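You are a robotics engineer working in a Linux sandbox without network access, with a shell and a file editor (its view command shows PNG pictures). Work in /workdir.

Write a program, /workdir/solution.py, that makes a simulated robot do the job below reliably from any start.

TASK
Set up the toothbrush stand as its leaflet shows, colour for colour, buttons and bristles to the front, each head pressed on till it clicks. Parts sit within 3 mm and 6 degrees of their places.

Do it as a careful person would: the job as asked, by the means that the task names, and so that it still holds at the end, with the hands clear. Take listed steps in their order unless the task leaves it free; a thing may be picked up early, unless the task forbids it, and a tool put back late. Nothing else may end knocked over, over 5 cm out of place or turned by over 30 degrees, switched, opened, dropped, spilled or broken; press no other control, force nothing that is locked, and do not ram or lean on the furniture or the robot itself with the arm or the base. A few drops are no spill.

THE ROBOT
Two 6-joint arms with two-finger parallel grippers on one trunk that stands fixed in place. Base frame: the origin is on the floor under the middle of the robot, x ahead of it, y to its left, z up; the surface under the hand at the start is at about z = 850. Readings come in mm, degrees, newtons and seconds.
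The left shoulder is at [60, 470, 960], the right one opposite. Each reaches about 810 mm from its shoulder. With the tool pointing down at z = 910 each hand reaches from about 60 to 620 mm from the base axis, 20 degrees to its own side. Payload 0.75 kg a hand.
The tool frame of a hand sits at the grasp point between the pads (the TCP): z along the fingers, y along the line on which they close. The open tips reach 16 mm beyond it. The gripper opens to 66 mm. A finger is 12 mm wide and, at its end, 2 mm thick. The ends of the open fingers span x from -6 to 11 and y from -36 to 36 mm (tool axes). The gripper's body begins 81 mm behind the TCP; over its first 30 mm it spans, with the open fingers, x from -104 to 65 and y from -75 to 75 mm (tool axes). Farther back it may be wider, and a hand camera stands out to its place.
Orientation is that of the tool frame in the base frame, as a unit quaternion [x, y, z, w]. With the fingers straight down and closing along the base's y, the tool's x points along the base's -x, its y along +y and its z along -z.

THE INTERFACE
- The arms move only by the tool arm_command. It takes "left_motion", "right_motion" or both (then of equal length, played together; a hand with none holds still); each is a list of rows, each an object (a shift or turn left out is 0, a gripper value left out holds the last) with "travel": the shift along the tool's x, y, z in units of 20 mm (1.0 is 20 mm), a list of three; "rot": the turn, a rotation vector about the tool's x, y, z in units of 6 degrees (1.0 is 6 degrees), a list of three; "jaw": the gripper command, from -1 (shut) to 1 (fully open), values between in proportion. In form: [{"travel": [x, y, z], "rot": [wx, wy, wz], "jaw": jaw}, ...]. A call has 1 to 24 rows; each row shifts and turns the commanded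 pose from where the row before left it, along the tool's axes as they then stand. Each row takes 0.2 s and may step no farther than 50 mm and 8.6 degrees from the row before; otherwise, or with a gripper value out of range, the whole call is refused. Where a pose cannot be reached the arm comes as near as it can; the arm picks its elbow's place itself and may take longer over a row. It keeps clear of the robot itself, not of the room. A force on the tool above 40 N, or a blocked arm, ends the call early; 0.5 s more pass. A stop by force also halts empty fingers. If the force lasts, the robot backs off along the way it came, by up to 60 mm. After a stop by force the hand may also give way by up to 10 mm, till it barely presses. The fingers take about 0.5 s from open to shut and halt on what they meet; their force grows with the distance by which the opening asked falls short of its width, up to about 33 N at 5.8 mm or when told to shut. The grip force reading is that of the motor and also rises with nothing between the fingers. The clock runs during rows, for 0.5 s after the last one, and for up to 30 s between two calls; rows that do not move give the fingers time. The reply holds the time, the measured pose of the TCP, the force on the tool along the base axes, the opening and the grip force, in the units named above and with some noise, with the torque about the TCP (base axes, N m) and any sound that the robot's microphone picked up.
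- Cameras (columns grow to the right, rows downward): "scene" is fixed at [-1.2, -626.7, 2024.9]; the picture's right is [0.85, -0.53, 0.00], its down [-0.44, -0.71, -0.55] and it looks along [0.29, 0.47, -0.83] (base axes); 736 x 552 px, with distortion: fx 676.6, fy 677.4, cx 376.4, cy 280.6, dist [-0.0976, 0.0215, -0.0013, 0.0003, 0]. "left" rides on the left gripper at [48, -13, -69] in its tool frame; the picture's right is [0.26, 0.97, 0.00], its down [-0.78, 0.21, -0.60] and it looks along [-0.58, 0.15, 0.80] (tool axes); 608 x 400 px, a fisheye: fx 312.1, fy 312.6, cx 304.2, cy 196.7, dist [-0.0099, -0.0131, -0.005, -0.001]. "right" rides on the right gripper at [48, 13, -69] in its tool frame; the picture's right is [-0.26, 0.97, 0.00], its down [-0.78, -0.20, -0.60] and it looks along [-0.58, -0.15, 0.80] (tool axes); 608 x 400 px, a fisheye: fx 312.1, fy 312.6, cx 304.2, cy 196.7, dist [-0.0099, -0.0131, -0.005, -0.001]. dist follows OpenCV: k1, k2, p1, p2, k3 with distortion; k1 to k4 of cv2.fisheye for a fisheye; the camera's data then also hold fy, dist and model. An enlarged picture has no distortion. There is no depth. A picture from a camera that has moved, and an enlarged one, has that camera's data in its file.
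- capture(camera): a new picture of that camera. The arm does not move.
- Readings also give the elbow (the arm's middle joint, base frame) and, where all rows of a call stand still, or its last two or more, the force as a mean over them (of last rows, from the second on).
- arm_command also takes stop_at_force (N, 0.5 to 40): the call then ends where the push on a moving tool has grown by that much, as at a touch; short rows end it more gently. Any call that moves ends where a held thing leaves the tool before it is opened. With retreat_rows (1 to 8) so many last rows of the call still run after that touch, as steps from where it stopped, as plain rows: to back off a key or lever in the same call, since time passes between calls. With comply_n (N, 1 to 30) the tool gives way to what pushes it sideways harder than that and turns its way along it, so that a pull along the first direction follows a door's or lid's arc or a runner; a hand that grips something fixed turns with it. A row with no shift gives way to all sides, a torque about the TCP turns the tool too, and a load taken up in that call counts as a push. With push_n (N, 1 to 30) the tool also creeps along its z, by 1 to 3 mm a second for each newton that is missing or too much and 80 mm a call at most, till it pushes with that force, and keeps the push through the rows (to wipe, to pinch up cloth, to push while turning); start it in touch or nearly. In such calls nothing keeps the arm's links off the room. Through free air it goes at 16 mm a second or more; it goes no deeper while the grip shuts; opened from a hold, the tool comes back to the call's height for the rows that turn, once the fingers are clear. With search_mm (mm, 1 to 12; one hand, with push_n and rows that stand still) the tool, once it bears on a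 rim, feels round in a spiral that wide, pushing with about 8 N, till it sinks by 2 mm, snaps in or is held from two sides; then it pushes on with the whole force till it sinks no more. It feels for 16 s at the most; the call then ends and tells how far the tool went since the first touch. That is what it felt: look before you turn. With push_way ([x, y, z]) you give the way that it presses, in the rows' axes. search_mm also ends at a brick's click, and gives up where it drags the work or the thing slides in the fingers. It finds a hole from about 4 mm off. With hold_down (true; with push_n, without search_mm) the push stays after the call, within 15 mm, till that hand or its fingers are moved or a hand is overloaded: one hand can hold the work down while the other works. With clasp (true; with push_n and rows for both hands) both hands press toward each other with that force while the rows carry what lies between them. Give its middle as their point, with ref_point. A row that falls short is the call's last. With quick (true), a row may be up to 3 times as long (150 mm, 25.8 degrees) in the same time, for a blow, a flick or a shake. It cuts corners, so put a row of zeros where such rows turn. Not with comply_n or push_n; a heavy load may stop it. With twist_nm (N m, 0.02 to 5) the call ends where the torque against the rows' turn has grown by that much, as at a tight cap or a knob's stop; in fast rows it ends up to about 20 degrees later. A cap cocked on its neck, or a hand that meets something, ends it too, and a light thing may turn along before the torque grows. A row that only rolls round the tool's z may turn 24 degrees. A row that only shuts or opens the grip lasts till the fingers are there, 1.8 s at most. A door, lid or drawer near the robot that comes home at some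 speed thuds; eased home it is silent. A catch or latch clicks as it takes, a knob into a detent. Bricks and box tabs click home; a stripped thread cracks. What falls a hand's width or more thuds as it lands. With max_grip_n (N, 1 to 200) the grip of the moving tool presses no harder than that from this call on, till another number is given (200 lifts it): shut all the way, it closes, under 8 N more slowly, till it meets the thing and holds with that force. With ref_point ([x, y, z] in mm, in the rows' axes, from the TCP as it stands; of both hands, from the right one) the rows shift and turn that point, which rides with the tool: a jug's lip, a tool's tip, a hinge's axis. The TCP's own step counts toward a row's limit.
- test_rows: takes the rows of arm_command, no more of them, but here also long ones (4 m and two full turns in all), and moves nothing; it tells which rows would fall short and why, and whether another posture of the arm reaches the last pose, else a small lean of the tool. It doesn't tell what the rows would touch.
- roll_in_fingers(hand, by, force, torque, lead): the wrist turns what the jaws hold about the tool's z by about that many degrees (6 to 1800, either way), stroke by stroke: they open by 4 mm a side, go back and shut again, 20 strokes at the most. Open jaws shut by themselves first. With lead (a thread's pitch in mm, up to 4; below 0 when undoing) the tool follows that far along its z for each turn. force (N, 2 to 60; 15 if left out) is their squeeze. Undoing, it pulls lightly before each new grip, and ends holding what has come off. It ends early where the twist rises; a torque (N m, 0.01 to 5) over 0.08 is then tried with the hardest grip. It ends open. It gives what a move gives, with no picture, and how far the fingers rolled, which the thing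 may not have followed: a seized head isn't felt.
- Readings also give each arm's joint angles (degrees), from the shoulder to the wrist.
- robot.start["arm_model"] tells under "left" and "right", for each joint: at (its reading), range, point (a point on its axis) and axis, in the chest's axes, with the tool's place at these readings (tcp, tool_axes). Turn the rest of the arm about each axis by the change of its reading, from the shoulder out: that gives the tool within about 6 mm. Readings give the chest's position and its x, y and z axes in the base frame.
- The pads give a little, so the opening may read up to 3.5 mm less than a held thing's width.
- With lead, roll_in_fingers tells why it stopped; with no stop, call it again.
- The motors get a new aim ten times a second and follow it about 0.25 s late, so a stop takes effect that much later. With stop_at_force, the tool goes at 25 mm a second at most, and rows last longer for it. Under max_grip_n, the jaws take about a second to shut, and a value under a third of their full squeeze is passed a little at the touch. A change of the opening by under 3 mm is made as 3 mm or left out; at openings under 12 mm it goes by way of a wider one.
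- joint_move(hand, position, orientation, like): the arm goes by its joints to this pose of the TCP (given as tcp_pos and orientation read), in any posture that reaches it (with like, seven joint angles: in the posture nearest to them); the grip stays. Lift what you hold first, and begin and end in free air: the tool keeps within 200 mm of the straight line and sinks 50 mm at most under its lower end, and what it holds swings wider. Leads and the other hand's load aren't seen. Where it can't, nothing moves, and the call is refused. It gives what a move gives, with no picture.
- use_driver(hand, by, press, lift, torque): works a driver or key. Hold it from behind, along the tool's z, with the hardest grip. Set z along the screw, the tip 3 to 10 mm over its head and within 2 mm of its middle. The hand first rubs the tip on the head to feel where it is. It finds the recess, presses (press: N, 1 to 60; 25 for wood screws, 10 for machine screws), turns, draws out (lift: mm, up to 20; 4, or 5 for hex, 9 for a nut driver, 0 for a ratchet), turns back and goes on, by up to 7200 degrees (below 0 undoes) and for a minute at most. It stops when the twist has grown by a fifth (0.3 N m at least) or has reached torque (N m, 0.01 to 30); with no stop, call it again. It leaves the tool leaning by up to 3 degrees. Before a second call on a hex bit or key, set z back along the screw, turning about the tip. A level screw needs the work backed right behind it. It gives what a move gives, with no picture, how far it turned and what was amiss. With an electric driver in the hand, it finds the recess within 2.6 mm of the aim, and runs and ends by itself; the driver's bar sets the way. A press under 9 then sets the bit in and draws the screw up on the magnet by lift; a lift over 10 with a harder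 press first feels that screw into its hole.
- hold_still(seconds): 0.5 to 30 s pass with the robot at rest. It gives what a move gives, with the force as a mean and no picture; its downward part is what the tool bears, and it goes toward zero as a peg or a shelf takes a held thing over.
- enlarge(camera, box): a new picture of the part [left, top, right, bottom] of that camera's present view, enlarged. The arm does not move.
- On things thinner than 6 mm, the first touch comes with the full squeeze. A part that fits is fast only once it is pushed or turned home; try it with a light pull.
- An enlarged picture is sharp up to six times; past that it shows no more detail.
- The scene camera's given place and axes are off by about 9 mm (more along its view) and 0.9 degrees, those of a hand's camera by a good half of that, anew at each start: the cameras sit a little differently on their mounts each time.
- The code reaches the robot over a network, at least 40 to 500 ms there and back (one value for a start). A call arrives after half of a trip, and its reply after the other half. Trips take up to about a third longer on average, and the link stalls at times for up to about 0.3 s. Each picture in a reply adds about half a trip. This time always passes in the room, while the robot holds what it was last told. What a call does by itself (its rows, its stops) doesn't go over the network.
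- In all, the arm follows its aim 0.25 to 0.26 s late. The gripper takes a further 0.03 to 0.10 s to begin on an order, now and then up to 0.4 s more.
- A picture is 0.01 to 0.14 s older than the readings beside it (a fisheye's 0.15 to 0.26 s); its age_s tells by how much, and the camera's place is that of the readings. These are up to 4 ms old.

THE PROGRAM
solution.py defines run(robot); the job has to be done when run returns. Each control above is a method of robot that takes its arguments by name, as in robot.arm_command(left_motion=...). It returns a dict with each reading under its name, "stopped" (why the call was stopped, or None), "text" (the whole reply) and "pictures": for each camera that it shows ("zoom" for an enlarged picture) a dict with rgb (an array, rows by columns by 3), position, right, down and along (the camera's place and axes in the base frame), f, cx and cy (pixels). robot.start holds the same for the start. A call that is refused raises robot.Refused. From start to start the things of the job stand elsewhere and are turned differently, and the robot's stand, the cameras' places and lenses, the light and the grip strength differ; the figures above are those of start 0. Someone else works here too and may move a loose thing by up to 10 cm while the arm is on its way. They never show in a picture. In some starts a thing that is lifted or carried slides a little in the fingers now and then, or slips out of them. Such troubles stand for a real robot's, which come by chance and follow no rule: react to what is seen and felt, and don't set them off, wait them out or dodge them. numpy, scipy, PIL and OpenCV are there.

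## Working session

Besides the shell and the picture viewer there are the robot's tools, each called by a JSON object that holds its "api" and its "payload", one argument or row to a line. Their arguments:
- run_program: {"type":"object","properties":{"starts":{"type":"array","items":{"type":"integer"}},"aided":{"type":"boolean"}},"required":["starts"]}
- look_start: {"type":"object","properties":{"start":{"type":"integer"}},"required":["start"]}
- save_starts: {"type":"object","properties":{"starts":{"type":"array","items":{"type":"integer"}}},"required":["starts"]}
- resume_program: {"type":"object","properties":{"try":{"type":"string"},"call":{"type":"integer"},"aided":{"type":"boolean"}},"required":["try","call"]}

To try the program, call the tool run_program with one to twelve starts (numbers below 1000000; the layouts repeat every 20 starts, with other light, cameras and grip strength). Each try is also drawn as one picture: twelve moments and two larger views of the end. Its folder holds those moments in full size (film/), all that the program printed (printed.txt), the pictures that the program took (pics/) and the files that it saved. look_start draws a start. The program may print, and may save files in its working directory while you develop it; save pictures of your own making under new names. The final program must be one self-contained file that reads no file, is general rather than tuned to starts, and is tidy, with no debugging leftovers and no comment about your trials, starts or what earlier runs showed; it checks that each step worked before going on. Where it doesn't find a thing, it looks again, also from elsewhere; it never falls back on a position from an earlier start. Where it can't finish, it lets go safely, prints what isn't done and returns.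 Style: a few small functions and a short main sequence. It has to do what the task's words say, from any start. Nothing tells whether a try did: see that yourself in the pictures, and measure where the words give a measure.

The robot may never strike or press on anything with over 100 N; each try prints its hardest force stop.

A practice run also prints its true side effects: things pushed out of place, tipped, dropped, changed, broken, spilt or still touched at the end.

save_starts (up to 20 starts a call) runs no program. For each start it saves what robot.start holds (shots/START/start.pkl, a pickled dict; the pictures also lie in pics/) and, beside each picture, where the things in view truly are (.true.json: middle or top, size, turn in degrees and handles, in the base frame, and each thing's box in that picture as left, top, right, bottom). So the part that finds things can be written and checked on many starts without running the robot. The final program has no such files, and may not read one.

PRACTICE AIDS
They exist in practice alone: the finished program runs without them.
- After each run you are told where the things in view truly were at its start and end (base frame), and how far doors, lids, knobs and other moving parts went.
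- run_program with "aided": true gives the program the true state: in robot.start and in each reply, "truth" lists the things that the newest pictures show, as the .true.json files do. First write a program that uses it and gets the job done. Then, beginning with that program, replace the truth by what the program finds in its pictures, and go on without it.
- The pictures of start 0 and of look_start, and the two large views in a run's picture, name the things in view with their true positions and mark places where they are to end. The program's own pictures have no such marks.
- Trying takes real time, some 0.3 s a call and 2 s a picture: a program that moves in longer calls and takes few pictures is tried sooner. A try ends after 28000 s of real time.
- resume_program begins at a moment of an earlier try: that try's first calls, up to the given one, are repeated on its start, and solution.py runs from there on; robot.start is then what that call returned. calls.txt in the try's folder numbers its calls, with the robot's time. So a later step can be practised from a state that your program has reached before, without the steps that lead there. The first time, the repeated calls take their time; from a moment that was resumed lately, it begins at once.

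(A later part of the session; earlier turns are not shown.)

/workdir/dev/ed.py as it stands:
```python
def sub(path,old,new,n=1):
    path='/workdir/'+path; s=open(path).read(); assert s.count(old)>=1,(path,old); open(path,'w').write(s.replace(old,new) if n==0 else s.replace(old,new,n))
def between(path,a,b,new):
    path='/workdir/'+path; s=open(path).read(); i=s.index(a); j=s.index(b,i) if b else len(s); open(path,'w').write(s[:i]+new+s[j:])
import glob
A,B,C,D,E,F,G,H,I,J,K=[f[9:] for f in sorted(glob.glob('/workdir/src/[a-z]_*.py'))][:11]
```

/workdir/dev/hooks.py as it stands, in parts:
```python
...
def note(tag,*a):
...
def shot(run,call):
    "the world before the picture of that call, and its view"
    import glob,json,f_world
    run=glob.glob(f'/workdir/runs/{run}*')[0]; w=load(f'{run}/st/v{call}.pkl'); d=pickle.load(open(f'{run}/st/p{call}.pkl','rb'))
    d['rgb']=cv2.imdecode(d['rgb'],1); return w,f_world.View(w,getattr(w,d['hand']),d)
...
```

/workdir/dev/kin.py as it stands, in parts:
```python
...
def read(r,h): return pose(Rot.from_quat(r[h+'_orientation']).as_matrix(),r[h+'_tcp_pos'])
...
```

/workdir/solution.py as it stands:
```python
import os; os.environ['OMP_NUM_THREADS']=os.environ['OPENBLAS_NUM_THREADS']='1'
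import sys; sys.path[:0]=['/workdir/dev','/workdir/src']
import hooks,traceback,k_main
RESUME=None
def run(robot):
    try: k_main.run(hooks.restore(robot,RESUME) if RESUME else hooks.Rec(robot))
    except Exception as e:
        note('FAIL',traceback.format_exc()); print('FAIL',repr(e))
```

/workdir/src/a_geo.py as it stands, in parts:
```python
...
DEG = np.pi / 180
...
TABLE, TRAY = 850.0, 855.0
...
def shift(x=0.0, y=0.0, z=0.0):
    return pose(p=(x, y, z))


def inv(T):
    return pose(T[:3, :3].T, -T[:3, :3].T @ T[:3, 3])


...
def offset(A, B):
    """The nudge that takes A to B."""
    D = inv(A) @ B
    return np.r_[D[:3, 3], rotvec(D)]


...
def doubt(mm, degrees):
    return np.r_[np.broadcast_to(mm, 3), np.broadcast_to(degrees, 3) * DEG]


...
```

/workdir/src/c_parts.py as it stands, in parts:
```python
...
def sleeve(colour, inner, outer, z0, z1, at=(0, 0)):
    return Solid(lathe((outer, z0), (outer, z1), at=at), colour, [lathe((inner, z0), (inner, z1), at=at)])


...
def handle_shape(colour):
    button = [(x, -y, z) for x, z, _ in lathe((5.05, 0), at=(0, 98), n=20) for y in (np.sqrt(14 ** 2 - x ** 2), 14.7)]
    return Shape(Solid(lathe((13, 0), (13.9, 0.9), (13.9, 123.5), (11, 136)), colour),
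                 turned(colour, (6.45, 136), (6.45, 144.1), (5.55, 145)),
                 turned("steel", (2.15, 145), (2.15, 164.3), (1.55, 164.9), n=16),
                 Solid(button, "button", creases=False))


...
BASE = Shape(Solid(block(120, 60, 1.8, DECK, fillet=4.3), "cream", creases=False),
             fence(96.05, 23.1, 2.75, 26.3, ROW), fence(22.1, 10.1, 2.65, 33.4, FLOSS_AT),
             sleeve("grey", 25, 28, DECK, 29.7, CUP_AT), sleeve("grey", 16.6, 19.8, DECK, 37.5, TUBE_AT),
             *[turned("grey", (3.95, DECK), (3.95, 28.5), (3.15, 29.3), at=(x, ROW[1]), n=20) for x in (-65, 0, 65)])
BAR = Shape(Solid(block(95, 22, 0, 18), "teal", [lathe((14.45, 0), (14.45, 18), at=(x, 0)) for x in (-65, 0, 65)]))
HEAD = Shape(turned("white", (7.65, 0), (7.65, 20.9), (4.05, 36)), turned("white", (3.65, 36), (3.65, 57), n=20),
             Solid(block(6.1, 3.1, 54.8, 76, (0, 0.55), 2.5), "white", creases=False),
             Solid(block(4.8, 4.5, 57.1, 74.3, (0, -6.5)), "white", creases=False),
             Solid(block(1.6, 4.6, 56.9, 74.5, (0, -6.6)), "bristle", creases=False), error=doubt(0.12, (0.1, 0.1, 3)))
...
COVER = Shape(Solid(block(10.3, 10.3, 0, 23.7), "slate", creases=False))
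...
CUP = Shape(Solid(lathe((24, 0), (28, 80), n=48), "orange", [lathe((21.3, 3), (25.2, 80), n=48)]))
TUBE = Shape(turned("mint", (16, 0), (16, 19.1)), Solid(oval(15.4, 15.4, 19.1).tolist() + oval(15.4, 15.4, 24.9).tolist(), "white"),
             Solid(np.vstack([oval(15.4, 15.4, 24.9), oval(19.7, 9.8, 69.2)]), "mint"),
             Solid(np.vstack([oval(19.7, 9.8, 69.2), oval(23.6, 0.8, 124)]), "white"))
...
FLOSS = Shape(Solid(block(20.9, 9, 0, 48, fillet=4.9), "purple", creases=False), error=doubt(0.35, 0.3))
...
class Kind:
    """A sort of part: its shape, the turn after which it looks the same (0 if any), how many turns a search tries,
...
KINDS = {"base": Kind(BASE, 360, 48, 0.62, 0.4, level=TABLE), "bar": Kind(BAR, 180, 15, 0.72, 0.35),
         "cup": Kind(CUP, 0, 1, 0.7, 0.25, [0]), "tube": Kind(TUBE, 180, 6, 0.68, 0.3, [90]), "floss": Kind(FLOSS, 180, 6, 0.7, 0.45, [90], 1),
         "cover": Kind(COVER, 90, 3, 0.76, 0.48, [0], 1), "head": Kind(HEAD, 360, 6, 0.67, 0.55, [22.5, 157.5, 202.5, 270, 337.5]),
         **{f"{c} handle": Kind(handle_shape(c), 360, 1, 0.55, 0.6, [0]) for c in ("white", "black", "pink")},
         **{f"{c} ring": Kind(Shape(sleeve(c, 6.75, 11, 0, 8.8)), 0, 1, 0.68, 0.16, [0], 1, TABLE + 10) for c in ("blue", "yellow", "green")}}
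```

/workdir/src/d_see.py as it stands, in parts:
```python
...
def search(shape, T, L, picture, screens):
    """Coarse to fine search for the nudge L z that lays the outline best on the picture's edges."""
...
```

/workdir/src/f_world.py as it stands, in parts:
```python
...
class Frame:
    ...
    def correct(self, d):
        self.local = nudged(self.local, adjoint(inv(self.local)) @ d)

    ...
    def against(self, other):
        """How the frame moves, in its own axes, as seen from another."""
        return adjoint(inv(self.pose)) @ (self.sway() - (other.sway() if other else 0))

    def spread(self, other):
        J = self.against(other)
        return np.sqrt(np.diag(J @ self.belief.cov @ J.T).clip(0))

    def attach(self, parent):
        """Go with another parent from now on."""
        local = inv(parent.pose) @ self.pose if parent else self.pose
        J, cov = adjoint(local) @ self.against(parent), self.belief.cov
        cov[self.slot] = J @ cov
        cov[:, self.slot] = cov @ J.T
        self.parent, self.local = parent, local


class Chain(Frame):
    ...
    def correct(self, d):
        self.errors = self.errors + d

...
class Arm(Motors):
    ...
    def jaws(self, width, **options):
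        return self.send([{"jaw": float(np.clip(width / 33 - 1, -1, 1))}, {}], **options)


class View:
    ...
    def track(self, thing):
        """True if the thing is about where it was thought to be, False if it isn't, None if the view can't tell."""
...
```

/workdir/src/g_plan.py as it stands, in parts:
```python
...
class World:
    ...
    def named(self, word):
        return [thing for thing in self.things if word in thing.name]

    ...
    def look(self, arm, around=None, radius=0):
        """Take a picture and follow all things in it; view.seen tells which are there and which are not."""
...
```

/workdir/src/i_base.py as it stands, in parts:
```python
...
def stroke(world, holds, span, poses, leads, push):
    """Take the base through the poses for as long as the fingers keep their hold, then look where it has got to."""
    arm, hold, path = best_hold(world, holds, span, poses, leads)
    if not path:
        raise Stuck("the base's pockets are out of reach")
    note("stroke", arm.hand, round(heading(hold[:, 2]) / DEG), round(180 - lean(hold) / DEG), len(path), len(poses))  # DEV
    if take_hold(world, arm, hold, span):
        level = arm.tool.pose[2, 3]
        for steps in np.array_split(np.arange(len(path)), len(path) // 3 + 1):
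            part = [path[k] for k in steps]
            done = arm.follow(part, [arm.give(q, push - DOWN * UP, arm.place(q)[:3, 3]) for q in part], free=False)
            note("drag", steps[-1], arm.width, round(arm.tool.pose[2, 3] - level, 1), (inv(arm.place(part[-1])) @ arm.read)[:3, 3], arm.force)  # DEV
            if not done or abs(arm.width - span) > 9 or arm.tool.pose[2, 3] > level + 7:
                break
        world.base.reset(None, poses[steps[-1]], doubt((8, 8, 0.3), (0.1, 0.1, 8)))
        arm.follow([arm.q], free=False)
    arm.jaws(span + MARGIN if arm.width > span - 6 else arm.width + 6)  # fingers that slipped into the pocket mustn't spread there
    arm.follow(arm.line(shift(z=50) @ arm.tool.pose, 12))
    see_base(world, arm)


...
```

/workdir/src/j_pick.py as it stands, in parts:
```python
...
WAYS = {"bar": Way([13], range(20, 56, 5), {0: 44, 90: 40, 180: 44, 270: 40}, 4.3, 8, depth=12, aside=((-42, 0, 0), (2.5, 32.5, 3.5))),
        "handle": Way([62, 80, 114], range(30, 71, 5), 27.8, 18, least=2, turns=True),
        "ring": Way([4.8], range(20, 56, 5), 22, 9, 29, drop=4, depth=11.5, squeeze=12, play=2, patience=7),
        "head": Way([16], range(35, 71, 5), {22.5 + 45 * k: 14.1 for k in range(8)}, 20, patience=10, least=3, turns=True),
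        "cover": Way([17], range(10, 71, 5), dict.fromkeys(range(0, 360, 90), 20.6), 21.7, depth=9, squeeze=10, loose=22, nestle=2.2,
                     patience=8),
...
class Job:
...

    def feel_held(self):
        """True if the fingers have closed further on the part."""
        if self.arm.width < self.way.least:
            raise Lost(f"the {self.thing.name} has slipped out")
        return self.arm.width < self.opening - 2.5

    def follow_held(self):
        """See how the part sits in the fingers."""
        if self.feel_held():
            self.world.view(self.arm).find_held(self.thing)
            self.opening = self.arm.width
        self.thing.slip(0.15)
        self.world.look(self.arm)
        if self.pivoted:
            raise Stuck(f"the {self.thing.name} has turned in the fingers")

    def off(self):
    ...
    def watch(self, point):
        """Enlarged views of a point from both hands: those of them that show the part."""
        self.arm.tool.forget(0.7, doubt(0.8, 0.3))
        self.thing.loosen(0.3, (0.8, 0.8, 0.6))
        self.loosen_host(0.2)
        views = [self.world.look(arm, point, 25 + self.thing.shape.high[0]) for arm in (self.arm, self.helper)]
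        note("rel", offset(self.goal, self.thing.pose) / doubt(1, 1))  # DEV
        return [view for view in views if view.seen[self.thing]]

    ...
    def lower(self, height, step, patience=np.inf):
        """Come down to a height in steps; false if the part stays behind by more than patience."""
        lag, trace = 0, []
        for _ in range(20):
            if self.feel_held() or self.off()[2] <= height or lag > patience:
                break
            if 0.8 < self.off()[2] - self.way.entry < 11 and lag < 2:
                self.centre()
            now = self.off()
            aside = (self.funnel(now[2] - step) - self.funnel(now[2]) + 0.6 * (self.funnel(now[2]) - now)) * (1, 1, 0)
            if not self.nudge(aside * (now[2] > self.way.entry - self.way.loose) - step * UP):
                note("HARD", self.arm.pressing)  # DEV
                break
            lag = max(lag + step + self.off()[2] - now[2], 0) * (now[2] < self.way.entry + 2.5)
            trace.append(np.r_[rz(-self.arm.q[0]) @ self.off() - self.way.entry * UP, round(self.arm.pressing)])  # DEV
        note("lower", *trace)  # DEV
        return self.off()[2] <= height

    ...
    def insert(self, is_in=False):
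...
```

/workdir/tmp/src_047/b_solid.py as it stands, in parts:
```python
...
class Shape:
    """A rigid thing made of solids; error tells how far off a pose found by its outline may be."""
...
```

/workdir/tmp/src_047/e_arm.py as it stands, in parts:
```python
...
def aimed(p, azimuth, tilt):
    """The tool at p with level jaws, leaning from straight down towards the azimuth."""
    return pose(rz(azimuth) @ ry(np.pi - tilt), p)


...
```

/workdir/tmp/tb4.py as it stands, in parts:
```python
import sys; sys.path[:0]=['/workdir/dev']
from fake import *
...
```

```bash
cd /workdir; python - <<'E'
import sys; sys.path[:0]=['/workdir/dev']
from ed import *
sub(I,"""    arm.jaws(span + MARGIN if arm.width > span - 6 else arm.width + 6)  # fingers that slipped into the pocket mustn't spread there
""","""    slipped = arm.width < span - 6  # fingers that got into the pocket mustn't spread there
    arm.jaws(arm.width + 5 if slipped else max(arm.width + 5, span + MARGIN))
""")
sub(F,'''    def attach(self, parent):
''','''    def pin_turn(self, local):
        """Take in that the frame is turned about its z just as it would be at local."""
        J, miss = self.against(self.parent)[5], offset(self.local, local)[5]
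        link = self.belief.cov @ J
        gain = link / (J @ link + (0.2 * DEG) ** 2)
        self.belief.cov -= np.outer(gain, link)
        for frame in self.belief.frames:
            frame.correct(gain[frame.slot] * miss)

    def attach(self, parent):
''')
sub(J,'''    def feel_held(self):
''','''    def square(self):
        """The floss box lies flat on the pads, which tells its turn better than its rounded outline does."""
        if self.arm.held and self.thing.shape is FLOSS:
            self.thing.pin_turn(inv(self.grip))

    def feel_held(self):
''')
sub(J,'''        self.world.look(self.arm)
        if self.pivoted:
''','''        self.world.look(self.arm)
        self.square()
        if self.pivoted:
''')
sub(J,'''for arm in (self.arm, self.helper)]
        note("rel"''','''for arm in (self.arm, self.helper)]
        self.square()
        note("rel"''')
E
grep -n "^FLOSS" src/c_parts.py; grep -n "def offset" -A5 src/a_geo.py; grep -n "def nudged" -A4 src/a_geo.py; ls runs/054_start177/st | grep -v '^[pv]' | sort -n | tr '\n' ' '; ls runs/054_start177/st | grep '^v15[3-6]' | tr '\n' ' '
```

```text
71:FLOSS = Shape(Solid(block(20.9, 9, 0, 48, fillet=4.9), "purple", creases=False), error=doubt(0.35, 0.3))
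59:def offset(A, B):
60-    """The nudge that takes A to B."""
61-    D = inv(A) @ B
62-    return np.r_[D[:3, 3], rotvec(D)]
63-
64-
54:def nudged(T, d):
55-    """T shifted by d[:3] and turned by d[3:], both in its own axes."""
56-    return T @ pose(rot(d[3:]), d[:3])
57-
58-
44.pkl 296.pkl 378.pkl 450.pkl 515.pkl 606.pkl 671.pkl 741.pkl 788.pkl 917.pkl 990.pkl 1061.pkl 1089.pkl 1170.pkl 1245.pkl 1299.pkl 1378.pkl 1458.pkl 1521.pkl 1785.pkl v1530.pkl v1536.pkl v1538.pkl v1543.pkl v155.pkl v1550.pkl v1551.pkl v1559.pkl v1560.pkl v1567.pkl v1568.pkl 
```

```bash
cd /workdir; grep -n "def shot" -A12 dev/hooks.py; export OMP_NUM_THREADS=1 OPENBLAS_NUM_THREADS=1; cat > tmp/pin.py <<'E'
import sys; sys.path[:0]=['/workdir/dev','/workdir/src']
import hooks
from k_main import *
way=WAYS['floss']
grip=aimed(38*UP,0,50*DEG)@shift(-2.3,0,-7)
for c in (1543,1559,1607):
    r=hooks.shot('054_start177',c); w,v=r if isinstance(r,tuple) else (r.world,r)
    f=w.named('floss')[0]; o=lambda:(offset(inv(grip),f.local)/doubt(1,1)).round(1)
    print(c,o()); v.track(f); print('  seen',o(), (f.spread(w.right.tool)/doubt(1,1)).round(2)); f.pin_turn(inv(grip)); print('  pinned',o(),(f.spread(w.right.tool)/doubt(1,1)).round(2))
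E
python tmp/pin.py
```

```text
71:def shot(run,call):
72-    "the world before the picture of that call, and its view"
73-    import glob,json,f_world
74-    run=glob.glob(f'/workdir/runs/{run}*')[0]; w=load(f'{run}/st/v{call}.pkl'); d=pickle.load(open(f'{run}/st/p{call}.pkl','rb'))
75-    d['rgb']=cv2.imdecode(d['rgb'],1); return w,f_world.View(w,getattr(w,d['hand']),d)
76-def key(n):
77-    n=n.split(); return next((k for k in('base','bar','white','black','pink','blue','green','yellow','cover','head','cup','tube','floss') if k in n),' '.join(n))
78-S['seen']=[]
79-def spy(truth):
80-    "keeps the newest true places and logs what has moved"
81-    truth=truth['things'] if isinstance(truth,dict) else truth
82-    for t in truth:
83-        if 'centre' not in t: continue
1543 [ 0.3 -0.8  0.5  0.2 -0.  -0. ]
  seen [-1.3 -1.8 -1.4  0.9  6.5 -4.4] [0.7 0.4 0.5 0.4 0.6 0.5]
  pinned [-3.3 -1.3 -1.1  1.1  7.  -0.6] [0.7 0.4 0.4 0.4 0.6 0.2]
1559 [-0.1 -2.2  0.8 -0.2  2.4 -4.4]
  seen [ 0.  -1.7  0.2 -0.1  2.  -4.5] [0.4 0.4 0.4 0.4 0.7 0.4]
  pinned [-0.6 -1.8  0.3 -0.3  2.7 -1.1] [0.4 0.4 0.4 0.4 0.6 0.2]
1607 [-0.9 -0.9  1.2  0.1  0.4 -4.5]
  seen [-0.9 -0.8  1.3 -0.2 -0.1 -4.9] [0.4 0.4 0.4 0.3 0.4 0.4]
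  pinned [-1.4 -1.   1.6 -0.7 -0.2 -1.2] [0.4 0.4 0.4 0.3 0.4 0.2]
```

```bash
cd /workdir; cat dev/build.py; python dev/build.py solution.py; wc solution.py; python - <<'E'
import ast,re,collections
s=open('/workdir/solution.py').read(); t=ast.parse(s)
words=collections.Counter(re.findall(r'[A-Za-z_]\w*',s))
names=set()
for n in ast.walk(t):
    if isinstance(n,(ast.FunctionDef,ast.ClassDef)): names.add(n.name)
    if isinstance(n,ast.Name) and isinstance(n.ctx,ast.Store): names.add(n.id)
    if isinstance(n,ast.Attribute) and isinstance(n.ctx,ast.Store): names.add(n.attr)
    if isinstance(n,ast.alias): names.add((n.asname or n.name).split('.')[0])
print('once:',[n for n in names if words[n]<2])
print('long:',[(i+1,len(l)) for i,l in enumerate(s.splitlines()) if len(l)>140])
print([l.strip() for l in s.splitlines() if re.search(r'\bnote\(|DEV|truth|open\(|start \d|trial|debug',l)])
# unused locals
for f in ast.walk(t):
    if isinstance(f,ast.FunctionDef):
        st={n.id for n in ast.walk(f) if isinstance(n,ast.Name) and isinstance(n.ctx,ast.Store)}|{a.arg for a in f.args.args}
        ld={n.id for n in ast.walk(f) if isinstance(n,ast.Name) and isinstance(n.ctx,ast.Load)}
        if st-ld-{'_','self'}: print('unused',f.name,st-ld-{'_','self'})
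E
sed -n 1,30p solution.py; grep -n "#" solution.py | cut -c1-170
```

```text
"joins the sources into one file"
import glob,re,sys
HEAD=open('/workdir/src/_head.txt').read()
out=HEAD
for f in sorted(glob.glob('/workdir/src/[a-z]_*.py')):
    s=''.join(l for l in open(f) if not l.rstrip().endswith('# DEV')).strip('\n')
    out+=('\n\n\n' if not f.endswith('a_geo.py') else '')+s
out=re.sub(r'\n{4,}','\n\n\n',out)+'\n'
assert 'note(' not in out.replace('self.note(','').replace('def note(','')
compile(out,'x','exec'); open(sys.argv[1],'w').write(out); print(len(out.splitlines()),'lines')
2028 lines
 2028 12422 98326 solution.py
once: ['block_diag', 'trace']
long: [(136, 163), (329, 143), (332, 142), (1154, 143)]
['self.note(robot.start)', 'def note(self, reply):', 'self.note(reply)']
unused lower {'trace'}
"""Set up the toothbrush stand as its leaflet shows.

The hands' cameras fit models of the parts to their pictures; one Kalman filter holds the parts' poses and the arms' errors.
The base is turned to face the robot, then each part is gripped by one hand and lowered into its seat while the other watches.
"""
import contextlib
import functools
import itertools

import cv2
import numpy as np
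from scipy.linalg import block_diag
from scipy.spatial import ConvexHull
from scipy.spatial.transform import Rotation

DEG = np.pi / 180
UP = np.array([0.0, 0.0, 1.0])
TABLE, TRAY = 850.0, 855.0


# ---------------------------------------------------------------- poses

def rot(vector):
    return cv2.Rodrigues(np.asarray(vector, float))[0]


def ry(a):
    c, s = np.cos(a), np.sin(a)
    return np.array([[c, 0, s], [0, 1, 0], [-s, 0, c]])

21:# ---------------------------------------------------------------- poses
110:# ---------------------------------------------------------------- solids
112:TONES = {  # log brightness, red against green, blue against yellow
231:# ---------------------------------------------------------------- the kit (mm; z up from the foot, front towards -y)
298:TUBE_SIDE = Shape(*TUBE.solids, error=doubt(0.12, (0.1, 0.1, 12)))  # only a view from above tells the tube's turn
335:# ---------------------------------------------------------------- pictures
606:# ---------------------------------------------------------------- the arms
610:STRETCH = 602.0  # the farthest that the wrist gets from the shoulder
611:FRICTION = np.array([0.3, 0.62, 0.38, 0.1, 0.05, 0.35]) * DEG  # how far each joint trails its aim
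612:STIFFNESS = np.array([130, 270, 230, 45, 70, 10]) * 1000.0  # N mm per radian
613:WEIGHTS = np.array([12.5, 9.2, 6.0])  # N, as borne at the elbow, the wrist and the middle of the hand
714:# ---------------------------------------------------------------- what is known, and how well
717:SLIP = doubt((5, 1.5, 5), (3, 10, 3))  # how a part may have slid in the fingers, in the tool's axes
1074:# ---------------------------------------------------------------- keeping clear
1091:RIM = TABLE + 12  # all but the fingers stays above the rims of the trays
1092:SIGHT = np.array([-np.sin(15 * DEG), 0, np.cos(15 * DEG)])  # the way past the fingers from a hand's camera
1223:# ---------------------------------------------------------------- finding things
1334:# ---------------------------------------------------------------- facing the base towards the robot
1337:MARGIN = 14  # how much wider than a part the jaws open
1338:DRAG, DOWN = 10.0, 2.5  # N that it takes to slide the base, and that keep the fingers from riding up
1391:    slipped = arm.width < span - 6  # fingers that got into the pocket mustn't spread there
1440:# ---------------------------------------------------------------- bringing a part to its place
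1468:HOPELESS = 14  # the cost of a grip that won't do
1469:VANTAGES = (0, 45), (0, 45), (20, 60), (-25, 35), (0, 60), (35, 40)  # turn and tilt of the watching hand, try by try
1843:# ---------------------------------------------------------------- the job
1845:BRUSHES = ("pink", "green", 65), ("white", "blue", -65), ("black", "yellow", 0)  # handle, ring and place along the bar
```

```bash
cd /workdir; sed -n '136p;329p;332p;1154p' solution.py; sed -n 110,606p solution.py | head -240
```

```text
        self.round = len(self.points) > 8 and np.allclose(np.cov(self.points[:, :2].T), self.points[:, 0] @ self.points[:, 0] / (len(self.points) - 1) * np.eye(2))
         "cup": Kind(CUP, 0, 1, 0.7, 0.25, [0]), "tube": Kind(TUBE, 180, 6, 0.68, 0.3, [90]), "floss": Kind(FLOSS, 180, 6, 0.7, 0.45, [90], 1),
         **{f"{c} ring": Kind(Shape(sleeve(c, 6.75, 11, 0, 8.8)), 0, 1, 0.68, 0.16, [0], 1, TABLE + 10) for c in ("blue", "yellow", "green")}}
        for out, back, rise in sorted(itertools.product(range(6), range(6), (0, 40, 90, 150, 220, 290)), key=lambda c: np.dot(c, (40, 40, 1))):
# ---------------------------------------------------------------- solids

TONES = {  # log brightness, red against green, blue against yellow
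    "teal": (4.72, -0.46, 0.17), "white": (5.22, 0.07, -0.13), "cream": (5.35, 0.05, -0.11), "grey": (4.95, 0.08, -0.15),
    "steel": (4.9, 0.1, -0.18), "black": (3.98, 0.13, -0.18), "yellow": (4.98, 0.19, -0.89), "pink": (5.0, 0.38, -0.17),
    "green": (4.58, -0.39, -0.35), "blue": (4.5, -0.24, 0.48), "slate": (4.8, -0.21, 0.14), "orange": (4.85, 0.39, -0.97),
    "mint": (4.45, -0.52, -0.04), "purple": (4.62, 0.32, 0.27), "button": (4.7, 0.04, -0.06), "bristle": (4.9, -0.28, 0.3)}


class Solid:
    """The convex hull of some points, less any convex hollows. One without a colour only blocks and hides."""

    def __init__(self, points, colour="", holes=(), creases=True):
        self.points, self.colour = np.array(points, float), colour
        self.holes = [Solid(h, colour) for h in holes]
        hull = ConvexHull(self.points)
        faces = hull.equations
        self.planes = np.unique(faces.round(6), axis=0)
        self.middle = (self.points.min(0) + self.points.max(0)) / 2
        self.radius = norm(self.points - self.middle).max()
        a, b = np.repeat(np.arange(len(faces)), 3), hull.neighbors.ravel()
        bend = (faces[a, :3] * faces[b, :3]).sum(1)
        real = (a < b) & (bend < 0.999999)
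        self.ends = hull.simplices[:, [[1, 2], [2, 0], [0, 1]]].reshape(-1, 2)[real]
        self.sides = np.stack([faces[a[real]], faces[b[real]]], 1)
        self.sharp = (bend[real] < 0.6) & creases
        self.round = len(self.points) > 8 and np.allclose(np.cov(self.points[:, :2].T), self.points[:, 0] @ self.points[:, 0] / (len(self.points) - 1) * np.eye(2))
        self.facets, self.normals = self.points[hull.simplices], faces[:, :3]

    def skin(self, count):
        """Points spread over the surface, with their normals."""
        a, b, c = self.facets.transpose(1, 0, 2)
        area = np.cumsum(norm(np.cross(b - a, c - a)))
        i = np.searchsorted(area, (np.arange(count) + 0.5) / count * area[-1])
        mix = np.random.default_rng(0).dirichlet((1, 1, 1), count)
        return np.einsum("nk,nkj->nj", mix, self.facets[i]), self.normals[i]

    def span(self, starts, rays, grow):
        """The stretch of each ray that lies in the hull."""
        gap = starts @ self.planes[:, :3].T + self.planes[:, 3] - grow
        rate = rays @ self.planes[:, :3].T + 1e-12
        t = -gap / rate
        return np.where(rate < 0, t, 0).max(1).clip(0), np.where(rate > 0, t, 1).min(1).clip(None, 1)

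    def hides(self, starts, rays, grow):
        t = (((self.middle - starts) * rays).sum(1) / (rays * rays).sum(1)).clip(0, 1)
        hit = norm(starts + t[:, None] * rays - self.middle) < self.radius + grow
        if hit.any():
            starts, rays = starts[hit], rays[hit]
            enter, leave = self.span(starts, rays, grow)
            solid = leave > enter
            for hole in self.holes:
                first, last = hole.span(starts, rays, 0.05 - min(grow, 0))
                solid &= (first > enter) | (last < leave)
            hit[hit] = solid
        return hit

    def distance(self, points):
        gap = (points @ self.planes[:, :3].T + self.planes[:, 3]).max(-1)
        for hole in self.holes:
            walls = hole.planes[hole.planes[:, 2] < 0.9]
            gap = np.maximum(gap, 0.01 - (points @ walls[:, :3].T + walls[:, 3]).max(-1))
        return gap


class Shape:
    """A rigid thing made of solids; error tells how far off a pose found by its outline may be."""

    def __init__(self, *solids, error=doubt(0.12, 0.1)):
        self.solids, self.error = solids, np.diag(error ** 2)
        self.points = np.vstack([s.points for s in solids])
        self.low, self.high = self.points.min(0), self.points.max(0)
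        self.middle = (self.low + self.high) / 2
        self.radius = norm(self.points - self.middle).max()
        parts = [(s, 1) for s in solids] + [(h, -1) for s in solids for h in s.holes]
        self.ends = np.vstack([s.points[s.ends] for s, _ in parts])
        self.sides = np.vstack([s.sides for s, _ in parts])
        self.sharp = np.hstack([s.sharp for s, _ in parts])
        self.outer = np.hstack([np.full(len(s.ends), sign > 0) for s, sign in parts])
        self.round = np.hstack([np.full(len(s.ends), s.round) for s, _ in parts])
        self.painted = np.hstack([np.full(len(s.ends), s.colour != "") for s, _ in parts])
        self.tones = np.vstack([np.tile(TONES.get(s.colour, (0, 0, 0)), (len(s.ends), 1)) for s, _ in parts])

    def paint(self):
        """Points on the open surface, with their normals and tones."""
        parts = []
        for solid in filter(lambda s: s.colour, self.solids):
            points, normals = solid.skin(200)
            free = np.flatnonzero(self.distance(points) > -0.005)
            free = free[solid.distance(points[free]) < 0.005]
            free = free[np.linspace(0, len(free) - 1, 40 if solid is self.solids[0] else 10).astype(int)]
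            parts.append((points[free], normals[free], np.tile(TONES[solid.colour], (len(free), 1))))
        return [np.vstack(p) for p in zip(*parts)]

    def hides(self, points, eye, grow=-0.12):
        hidden = np.zeros(len(points), bool)
        for solid in self.solids:
            hidden |= solid.hides(points, eye - points, grow)
        return hidden

    def distance(self, points):
        return np.min([s.distance(points) for s in self.solids], 0)


def lathe(*profile, at=(0, 0), n=36):
    """Points of a turned body; the profile lists (radius, height)."""
    a = np.arange(n) * 2 * np.pi / n
    return np.vstack([np.c_[at[0] + r * np.cos(a), at[1] + r * np.sin(a), np.full(n, z)] for r, z in profile])


def block(x, y, z0, z1, at=(0, 0), fillet=0.0):
    """Points of a box with half sizes x and y."""
    signs = np.array(list(itertools.product((-1, 1), repeat=3)))
    corners = signs * (np.array([x, y, (z1 - z0) / 2]) - fillet) + (*at, (z0 + z1) / 2)
    if not fillet:
        return corners
    arc = np.array([v for v in itertools.product(range(4), repeat=3) if sum(v) == 3])
    return (corners[:, None] + fillet * signs[:, None] * arc / norm(arc)[:, None]).reshape(-1, 3)


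# ---------------------------------------------------------------- the kit (mm; z up from the foot, front towards -y)

def turned(colour, *profile, **options):
    return Solid(lathe(*profile, **options), colour, creases=False)


def sleeve(colour, inner, outer, z0, z1, at=(0, 0)):
    return Solid(lathe((outer, z0), (outer, z1), at=at), colour, [lathe((inner, z0), (inner, z1), at=at)])


def fence(x, y, wall, z1, at):
    return Solid(block(x + wall, y + wall, DECK, z1, at), "grey", [block(x, y, DECK, z1, at)])


def oval(x, y, z):
    return lathe((1, z)) * (x, y, 1)


def handle_shape(colour):
    button = [(x, -y, z) for x, z, _ in lathe((5.05, 0), at=(0, 98), n=20) for y in (np.sqrt(14 ** 2 - x ** 2), 14.7)]
    return Shape(Solid(lathe((13, 0), (13.9, 0.9), (13.9, 123.5), (11, 136)), colour),
                 turned(colour, (6.45, 136), (6.45, 144.1), (5.55, 145)),
                 turned("steel", (2.15, 145), (2.15, 164.3), (1.55, 164.9), n=16),
                 Solid(button, "button", creases=False))


def finger(side, rear):
    """The end of a finger, or all of it, when the jaws are shut."""
    sections = [(16.5, -2.6, 7.2, 0, 1.6), (-30, -19.4, 16.1, 4.6, 22.5)]
    if rear:
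        sections = [(-27, -18.8, 16, 4, 21.7), (-45, -27, 27, 5.5, 26), (-55, -30, 28, 6, 26), (-78, -24, 21, 6, 26)]
    return np.array([(x, side * y, z) for z, x0, x1, y0, y1 in sections for x in (x0, x1) for y in (y0, y1)])


@functools.lru_cache(8)
def jaws_shape(width):
    return Shape(*[Solid(finger(side, rear) + (0, side * width / 2, 0), "" if rear else "black", creases=False)
                   for side in (1, -1) for rear in (False, True)])


BOXES = [((-38, -76, -100), (20, 76, -71), 12), ((10, -25, -108), (34, 25, -86), 10), ((30, -22, -92), (65, 22, -69), 9),
         ((-104, -22, -140), (-40, 22, -90), 14), ((-38, -40, -135), (20, 40, -100), 16), ((-32, -32, -225), (32, 32, -135), 24)]
PALM = Shape(*[Solid(list(itertools.product(*zip(low, high)))) for low, high, _ in BOXES])
DECK = 22.0
ROW, CUP_AT, TUBE_AT, FLOSS_AT = (0, 27.9), (-78, -28.9), (0, -30), (75, -30)
BASE = Shape(Solid(block(120, 60, 1.8, DECK, fillet=4.3), "cream", creases=False),
             fence(96.05, 23.1, 2.75, 26.3, ROW), fence(22.1, 10.1, 2.65, 33.4, FLOSS_AT),
             sleeve("grey", 25, 28, DECK, 29.7, CUP_AT), sleeve("grey", 16.6, 19.8, DECK, 37.5, TUBE_AT),
             *[turned("grey", (3.95, DECK), (3.95, 28.5), (3.15, 29.3), at=(x, ROW[1]), n=20) for x in (-65, 0, 65)])
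BAR = Shape(Solid(block(95, 22, 0, 18), "teal", [lathe((14.45, 0), (14.45, 18), at=(x, 0)) for x in (-65, 0, 65)]))
HEAD = Shape(turned("white", (7.65, 0), (7.65, 20.9), (4.05, 36)), turned("white", (3.65, 36), (3.65, 57), n=20),
             Solid(block(6.1, 3.1, 54.8, 76, (0, 0.55), 2.5), "white", creases=False),
             Solid(block(4.8, 4.5, 57.1, 74.3, (0, -6.5)), "white", creases=False),
             Solid(block(1.6, 4.6, 56.9, 74.5, (0, -6.6)), "bristle", creases=False), error=doubt(0.12, (0.1, 0.1, 3)))
BLUE_TUFTS = np.array([(x, y, z) for x in (-1.2, 0, 1.2)
                       for y, z in [(-11.25, z) for z in np.linspace(58.8, 73.3, 5)] + [(y, 74.55) for y in (-4, -7, -10)]])
TUFTS = Shape(*[Solid([(x + u, y, z + v) for v, u, _ in lathe((1.5, 0), n=6) for y in (-11.5, -11.45)], colour, creases=False)
                for x, colour in ((-3.8, "white"), (0, "bristle"), (3.8, "white")) for z in 58.45 + 3 * np.arange(6)],
              error=doubt((0.05, 0.7, 0.7), 0.1))
COVER = Shape(Solid(block(10.3, 10.3, 0, 23.7), "slate", creases=False))
COVER_END = np.mgrid[-7:8:2, -7:8:2, :1].reshape(3, -1).T
COVER_FLIPS = [[pose(R @ ry(half), COVER.middle) @ shift(*-COVER.middle) for half in (0, np.pi)]
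               for R in (np.eye(3), ry(np.pi / 2), rz(np.pi / 2) @ ry(np.pi / 2))]
CUP = Shape(Solid(lathe((24, 0), (28, 80), n=48), "orange", [lathe((21.3, 3), (25.2, 80), n=48)]))
TUBE = Shape(turned("mint", (16, 0), (16, 19.1)), Solid(oval(15.4, 15.4, 19.1).tolist() + oval(15.4, 15.4, 24.9).tolist(), "white"),
             Solid(np.vstack([oval(15.4, 15.4, 24.9), oval(19.7, 9.8, 69.2)]), "mint"),
             Solid(np.vstack([oval(19.7, 9.8, 69.2), oval(23.6, 0.8, 124)]), "white"))
TUBE_SIDE = Shape(*TUBE.solids, error=doubt(0.12, (0.1, 0.1, 12)))  # only a view from above tells the tube's turn
FLOSS = Shape(Solid(block(20.9, 9, 0, 48, fillet=4.9), "purple", creases=False), error=doubt(0.35, 0.3))
COLLAR = Shape(Solid(lathe((19, 0), (19, 19), n=12)))
LEAFLET = Shape(Solid([(x, y, z) for x, z in ((0, 0), (0, 10), (110, 330), (200, 330), (200, 0)) for y in (-240, 240)]))


class Kind:
    """A sort of part: its shape, the turn after which it looks the same (0 if any), how many turns a search tries,
    how well its edges and colours have to show for a find, at which turns about its axis it may lie,
    and how many of its ends can be told apart."""

    def __init__(self, shape, period, tries, edges, colour, rolls=(), ends=2, level=TABLE + 4):
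        self.shape, self.period, self.tries = shape, period * DEG, tries
        self.edges, self.colour, self.rolls, self.ends, self.level = edges, colour, rolls, ends, level

    def rests(self, astray):
        """The ways in which it may stand or, once it is astray, lie."""
        turns = [rz(self.period * k / self.tries - np.pi / 2) for k in range(self.tries)]
        if not astray:
            return [pose(R, self.level * UP) for R in turns]
        ways = np.pi * np.linspace(0.5, 0.5 + self.ends, 2 * self.ends * int(self.shape.radius / 8 + 4), endpoint=False)
        turns += [rz(way) @ ry(np.pi / 2) @ rz(roll * DEG) for way in ways for roll in self.rolls]
        return [shift(z=TABLE + 4) @ self.resting(R) for R in turns]

    def resting(self, R):
        """The pose in which it rests, turned by R, with its middle over the origin."""
        body = self.shape.solids[0]
        return pose(R, (*-(R @ body.middle)[:2], -(body.points @ R[2]).min()))


KINDS = {"base": Kind(BASE, 360, 48, 0.62, 0.4, level=TABLE), "bar": Kind(BAR, 180, 15, 0.72, 0.35),
         "cup": Kind(CUP, 0, 1, 0.7, 0.25, [0]), "tube": Kind(TUBE, 180, 6, 0.68, 0.3, [90]), "floss": Kind(FLOSS, 180, 6, 0.7, 0.45, [90], 1),
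         "cover": Kind(COVER, 90, 3, 0.76, 0.48, [0], 1), "head": Kind(HEAD, 360, 6, 0.67, 0.55, [22.5, 157.5, 202.5, 270, 337.5]),
         **{f"{c} handle": Kind(handle_shape(c), 360, 1, 0.55, 0.6, [0]) for c in ("white", "black", "pink")},
         **{f"{c} ring": Kind(Shape(sleeve(c, 6.75, 11, 0, 8.8)), 0, 1, 0.68, 0.16, [0], 1, TABLE + 10) for c in ("blue", "yellow", "green")}}


# ---------------------------------------------------------------- pictures

OPPONENTS = np.float32([[0.3, 0.9, -0.45], [0.5, -0.9, -0.45], [0.2, 0, 0.9]])


def likeness(tones, wanted):
    return 1 / (1 + ((((tones - wanted) / (0.3, 0.09, 0.09)) ** 2).sum(-1) / 6) ** 2)


class Picture:
    """A picture with its lens, and the edges in it."""

    def __init__(self, data):
        self.rgb = data["rgb"]
        self.place = pose(np.array([data["right"], data["down"], data["along"]]).T, data["position"])
```

```bash
cd /workdir; python - <<'E'
import sys; sys.path[:0]=['/workdir/dev']
from ed import *
sub('src/_head.txt',"from scipy.linalg import block_diag\n","")
sub(B,"""        self.round = len(self.points) > 8 and np.allclose(np.cov(self.points[:, :2].T), self.points[:, 0] @ self.points[:, 0] / (len(self.points) - 1) * np.eye(2))
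""","""        x, y, _ = self.points.T
        self.round = len(x) > 8 and np.allclose(np.cov(x, y), x @ x / (len(x) - 1) * np.eye(2))
""")
between(C,'KINDS = {',None,'''KINDS = {"base": Kind(BASE, 360, 48, 0.62, 0.4, level=TABLE),
         "bar": Kind(BAR, 180, 15, 0.72, 0.35),
         "cup": Kind(CUP, 0, 1, 0.7, 0.25, [0]),
         "tube": Kind(TUBE, 180, 6, 0.68, 0.3, [90]),
         "floss": Kind(FLOSS, 180, 6, 0.7, 0.45, [90], 1),
         "cover": Kind(COVER, 90, 3, 0.76, 0.48, [0], 1),
         "head": Kind(HEAD, 360, 6, 0.67, 0.55, [22.5, 157.5, 202.5, 270, 337.5]),
         **{f"{c} handle": Kind(handle_shape(c), 360, 1, 0.55, 0.6, [0]) for c in ("white", "black", "pink")},
         **{f"{c} ring": Kind(Shape(sleeve(c, 6.75, 11, 0, 8.8)), 0, 1, 0.68, 0.16, [0], 1, TABLE + 10)
            for c in ("blue", "yellow", "green")}}
''')
sub(G,"""        for out, back, rise in sorted(itertools.product(range(6), range(6), (0, 40, 90, 150, 220, 290)), key=lambda c: np.dot(c, (40, 40, 1))):
""","""        detours = itertools.product(range(6), range(6), (0, 40, 90, 150, 220, 290))
        for out, back, rise in sorted(detours, key=lambda detour: np.dot(detour, (40, 40, 1))):
""")
sub(J,"        lag, trace = 0, []\n","        lag = 0\n        trace = []  # DEV\n")
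E
grep -n "block_diag" src/*.py | head -3; tail -12 src/c_parts.py | cut -c1-100; grep -n "# DEV" src/*.py | grep -v "note(\|import" | cut -c1-150; python dev/build.py solution.py; python -c "
import solution as s; print(sum(x.round for k in s.KINDS.values() for x in k.shape.solids))
import sys; sys.path.insert(0,'tmp'); import solution_047 as o; print(sum(x.round for k in o.KINDS.values() for x in k.shape.solids))"; cp solution.py tmp/solution_055.py; rm -rf tmp/src_055; cp -r src tmp/src_055
```

```text
src/a_geo.py:7:from scipy.linalg import block_diag

    def resting(self, R):
        """The pose in which it rests, turned by R, with its middle over the origin."""
        body = self.shape.solids[0]
        return pose(R, (*-(R @ body.middle)[:2], -(body.points @ R[2]).min()))


KINDS = {"base": Kind(BASE, 360, 48, 0.62, 0.4, level=TABLE), "bar": Kind(BAR, 180, 15, 0.72, 0.35),
         "cup": Kind(CUP, 0, 1, 0.7, 0.25, [0]), "tube": Kind(TUBE, 180, 6, 0.68, 0.3, [90]), "floss
         "cover": Kind(COVER, 90, 3, 0.76, 0.48, [0], 1), "head": Kind(HEAD, 360, 6, 0.67, 0.55, [22
         **{f"{c} handle": Kind(handle_shape(c), 360, 1, 0.55, 0.6, [0]) for c in ("white", "black",
         **{f"{c} ring": Kind(Shape(sleeve(c, 6.75, 11, 0, 8.8)), 0, 1, 0.68, 0.16, [0], 1, TABLE + 
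src/f_world.py:312:        start = thing.local  # DEV
src/g_plan.py:93:        self.spare = best[0]  # DEV
src/j_pick.py:116:        self.chosen = best  # DEV
src/j_pick.py:250:            trace.append(np.r_[rz(-self.arm.q[0]) @ self.off() - self.way.entry * UP, round(self.arm.pressing)])  # DEV
src/k_main.py:138:        if any(t.placed for t in world.named("head")):  # DEV
src/k_main.py:139:            break  # DEV
2028 lines
19
19
Traceback (most recent call last):
  File "<stdin>", line 3, in <module>
  File "/workdir/dev/ed.py", line 2, in sub
    path='/workdir/'+path; s=open(path).read(); assert s.count(old)>=1,(path,old); open(path,'w').write(s.replace(old,new) if n==0 else s.replace(old,new,n))
                                                       ^^^^^^^^^^^^^^^
AssertionError: ('/workdir/src/_head.txt', 'from scipy.linalg import block_diag\n')
```

```bash
cd /workdir; python - <<'E'
import sys; sys.path[:0]=['/workdir/dev']
from ed import *
sub(A,"from scipy.linalg import block_diag\n","")
sub(B,"""        self.round = len(self.points) > 8 and np.allclose(np.cov(self.points[:, :2].T), self.points[:, 0] @ self.points[:, 0] / (len(self.points) - 1) * np.eye(2))
""","""        x, y, _ = self.points.T
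        self.round = len(x) > 8 and np.allclose(np.cov(x, y), x @ x / (len(x) - 1) * np.eye(2))
""")
between(C,'KINDS = {',None,'''KINDS = {"base": Kind(BASE, 360, 48, 0.62, 0.4, level=TABLE),
         "bar": Kind(BAR, 180, 15, 0.72, 0.35),
         "cup": Kind(CUP, 0, 1, 0.7, 0.25, [0]),
         "tube": Kind(TUBE, 180, 6, 0.68, 0.3, [90]),
         "floss": Kind(FLOSS, 180, 6, 0.7, 0.45, [90], 1),
         "cover": Kind(COVER, 90, 3, 0.76, 0.48, [0], 1),
         "head": Kind(HEAD, 360, 6, 0.67, 0.55, [22.5, 157.5, 202.5, 270, 337.5]),
         **{f"{c} handle": Kind(handle_shape(c), 360, 1, 0.55, 0.6, [0]) for c in ("white", "black", "pink")},
         **{f"{c} ring": Kind(Shape(sleeve(c, 6.75, 11, 0, 8.8)), 0, 1, 0.68, 0.16, [0], 1, TABLE + 10)
            for c in ("blue", "yellow", "green")}}
''')
sub(G,"""        for out, back, rise in sorted(itertools.product(range(6), range(6), (0, 40, 90, 150, 220, 290)), key=lambda c: np.dot(c, (40, 40, 1))):
""","""        detours = itertools.product(range(6), range(6), (0, 40, 90, 150, 220, 290))
        for out, back, rise in sorted(detours, key=lambda detour: np.dot(detour, (40, 40, 1))):
""")
sub(J,"        lag, trace = 0, []\n","        lag = 0\n        trace = []  # DEV\n")
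E
python dev/build.py solution.py; python -c "
import solution as s; print(sum(x.round for k in s.KINDS.values() for x in k.shape.solids), list(s.KINDS))
import sys; sys.path.insert(0,'tmp'); import solution_047 as o; print(sum(x.round for k in o.KINDS.values() for x in k.shape.solids), list(o.KINDS))"; python - <<'E'
import ast,builtins
s=open('/workdir/solution.py').read(); t=ast.parse(s)
bound=set(dir(builtins))
for n in ast.walk(t):
    if isinstance(n,(ast.FunctionDef,ast.ClassDef)): bound.add(n.name)
    if isinstance(n,ast.Name) and isinstance(n.ctx,ast.Store): bound.add(n.id)
    if isinstance(n,ast.arg): bound.add(n.arg)
    if isinstance(n,ast.alias): bound.add((n.asname or n.name).split('.')[0])
    if isinstance(n,ast.ExceptHandler) and n.name: bound.add(n.name)
print('unbound',{n.id for n in ast.walk(t) if isinstance(n,ast.Name)}-bound, max(map(len,s.splitlines())))
E
cp solution.py tmp/solution_055.py; rm -rf tmp/src_055; cp -r src tmp/src_055
```

```text
2034 lines
19 ['base', 'bar', 'cup', 'tube', 'floss', 'cover', 'head', 'white handle', 'black handle', 'pink handle', 'blue ring', 'yellow ring', 'green ring']
19 ['base', 'bar', 'cup', 'tube', 'floss', 'cover', 'head', 'white handle', 'black handle', 'pink handle', 'blue ring', 'yellow ring', 'green ring']
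unbound set() 138
```

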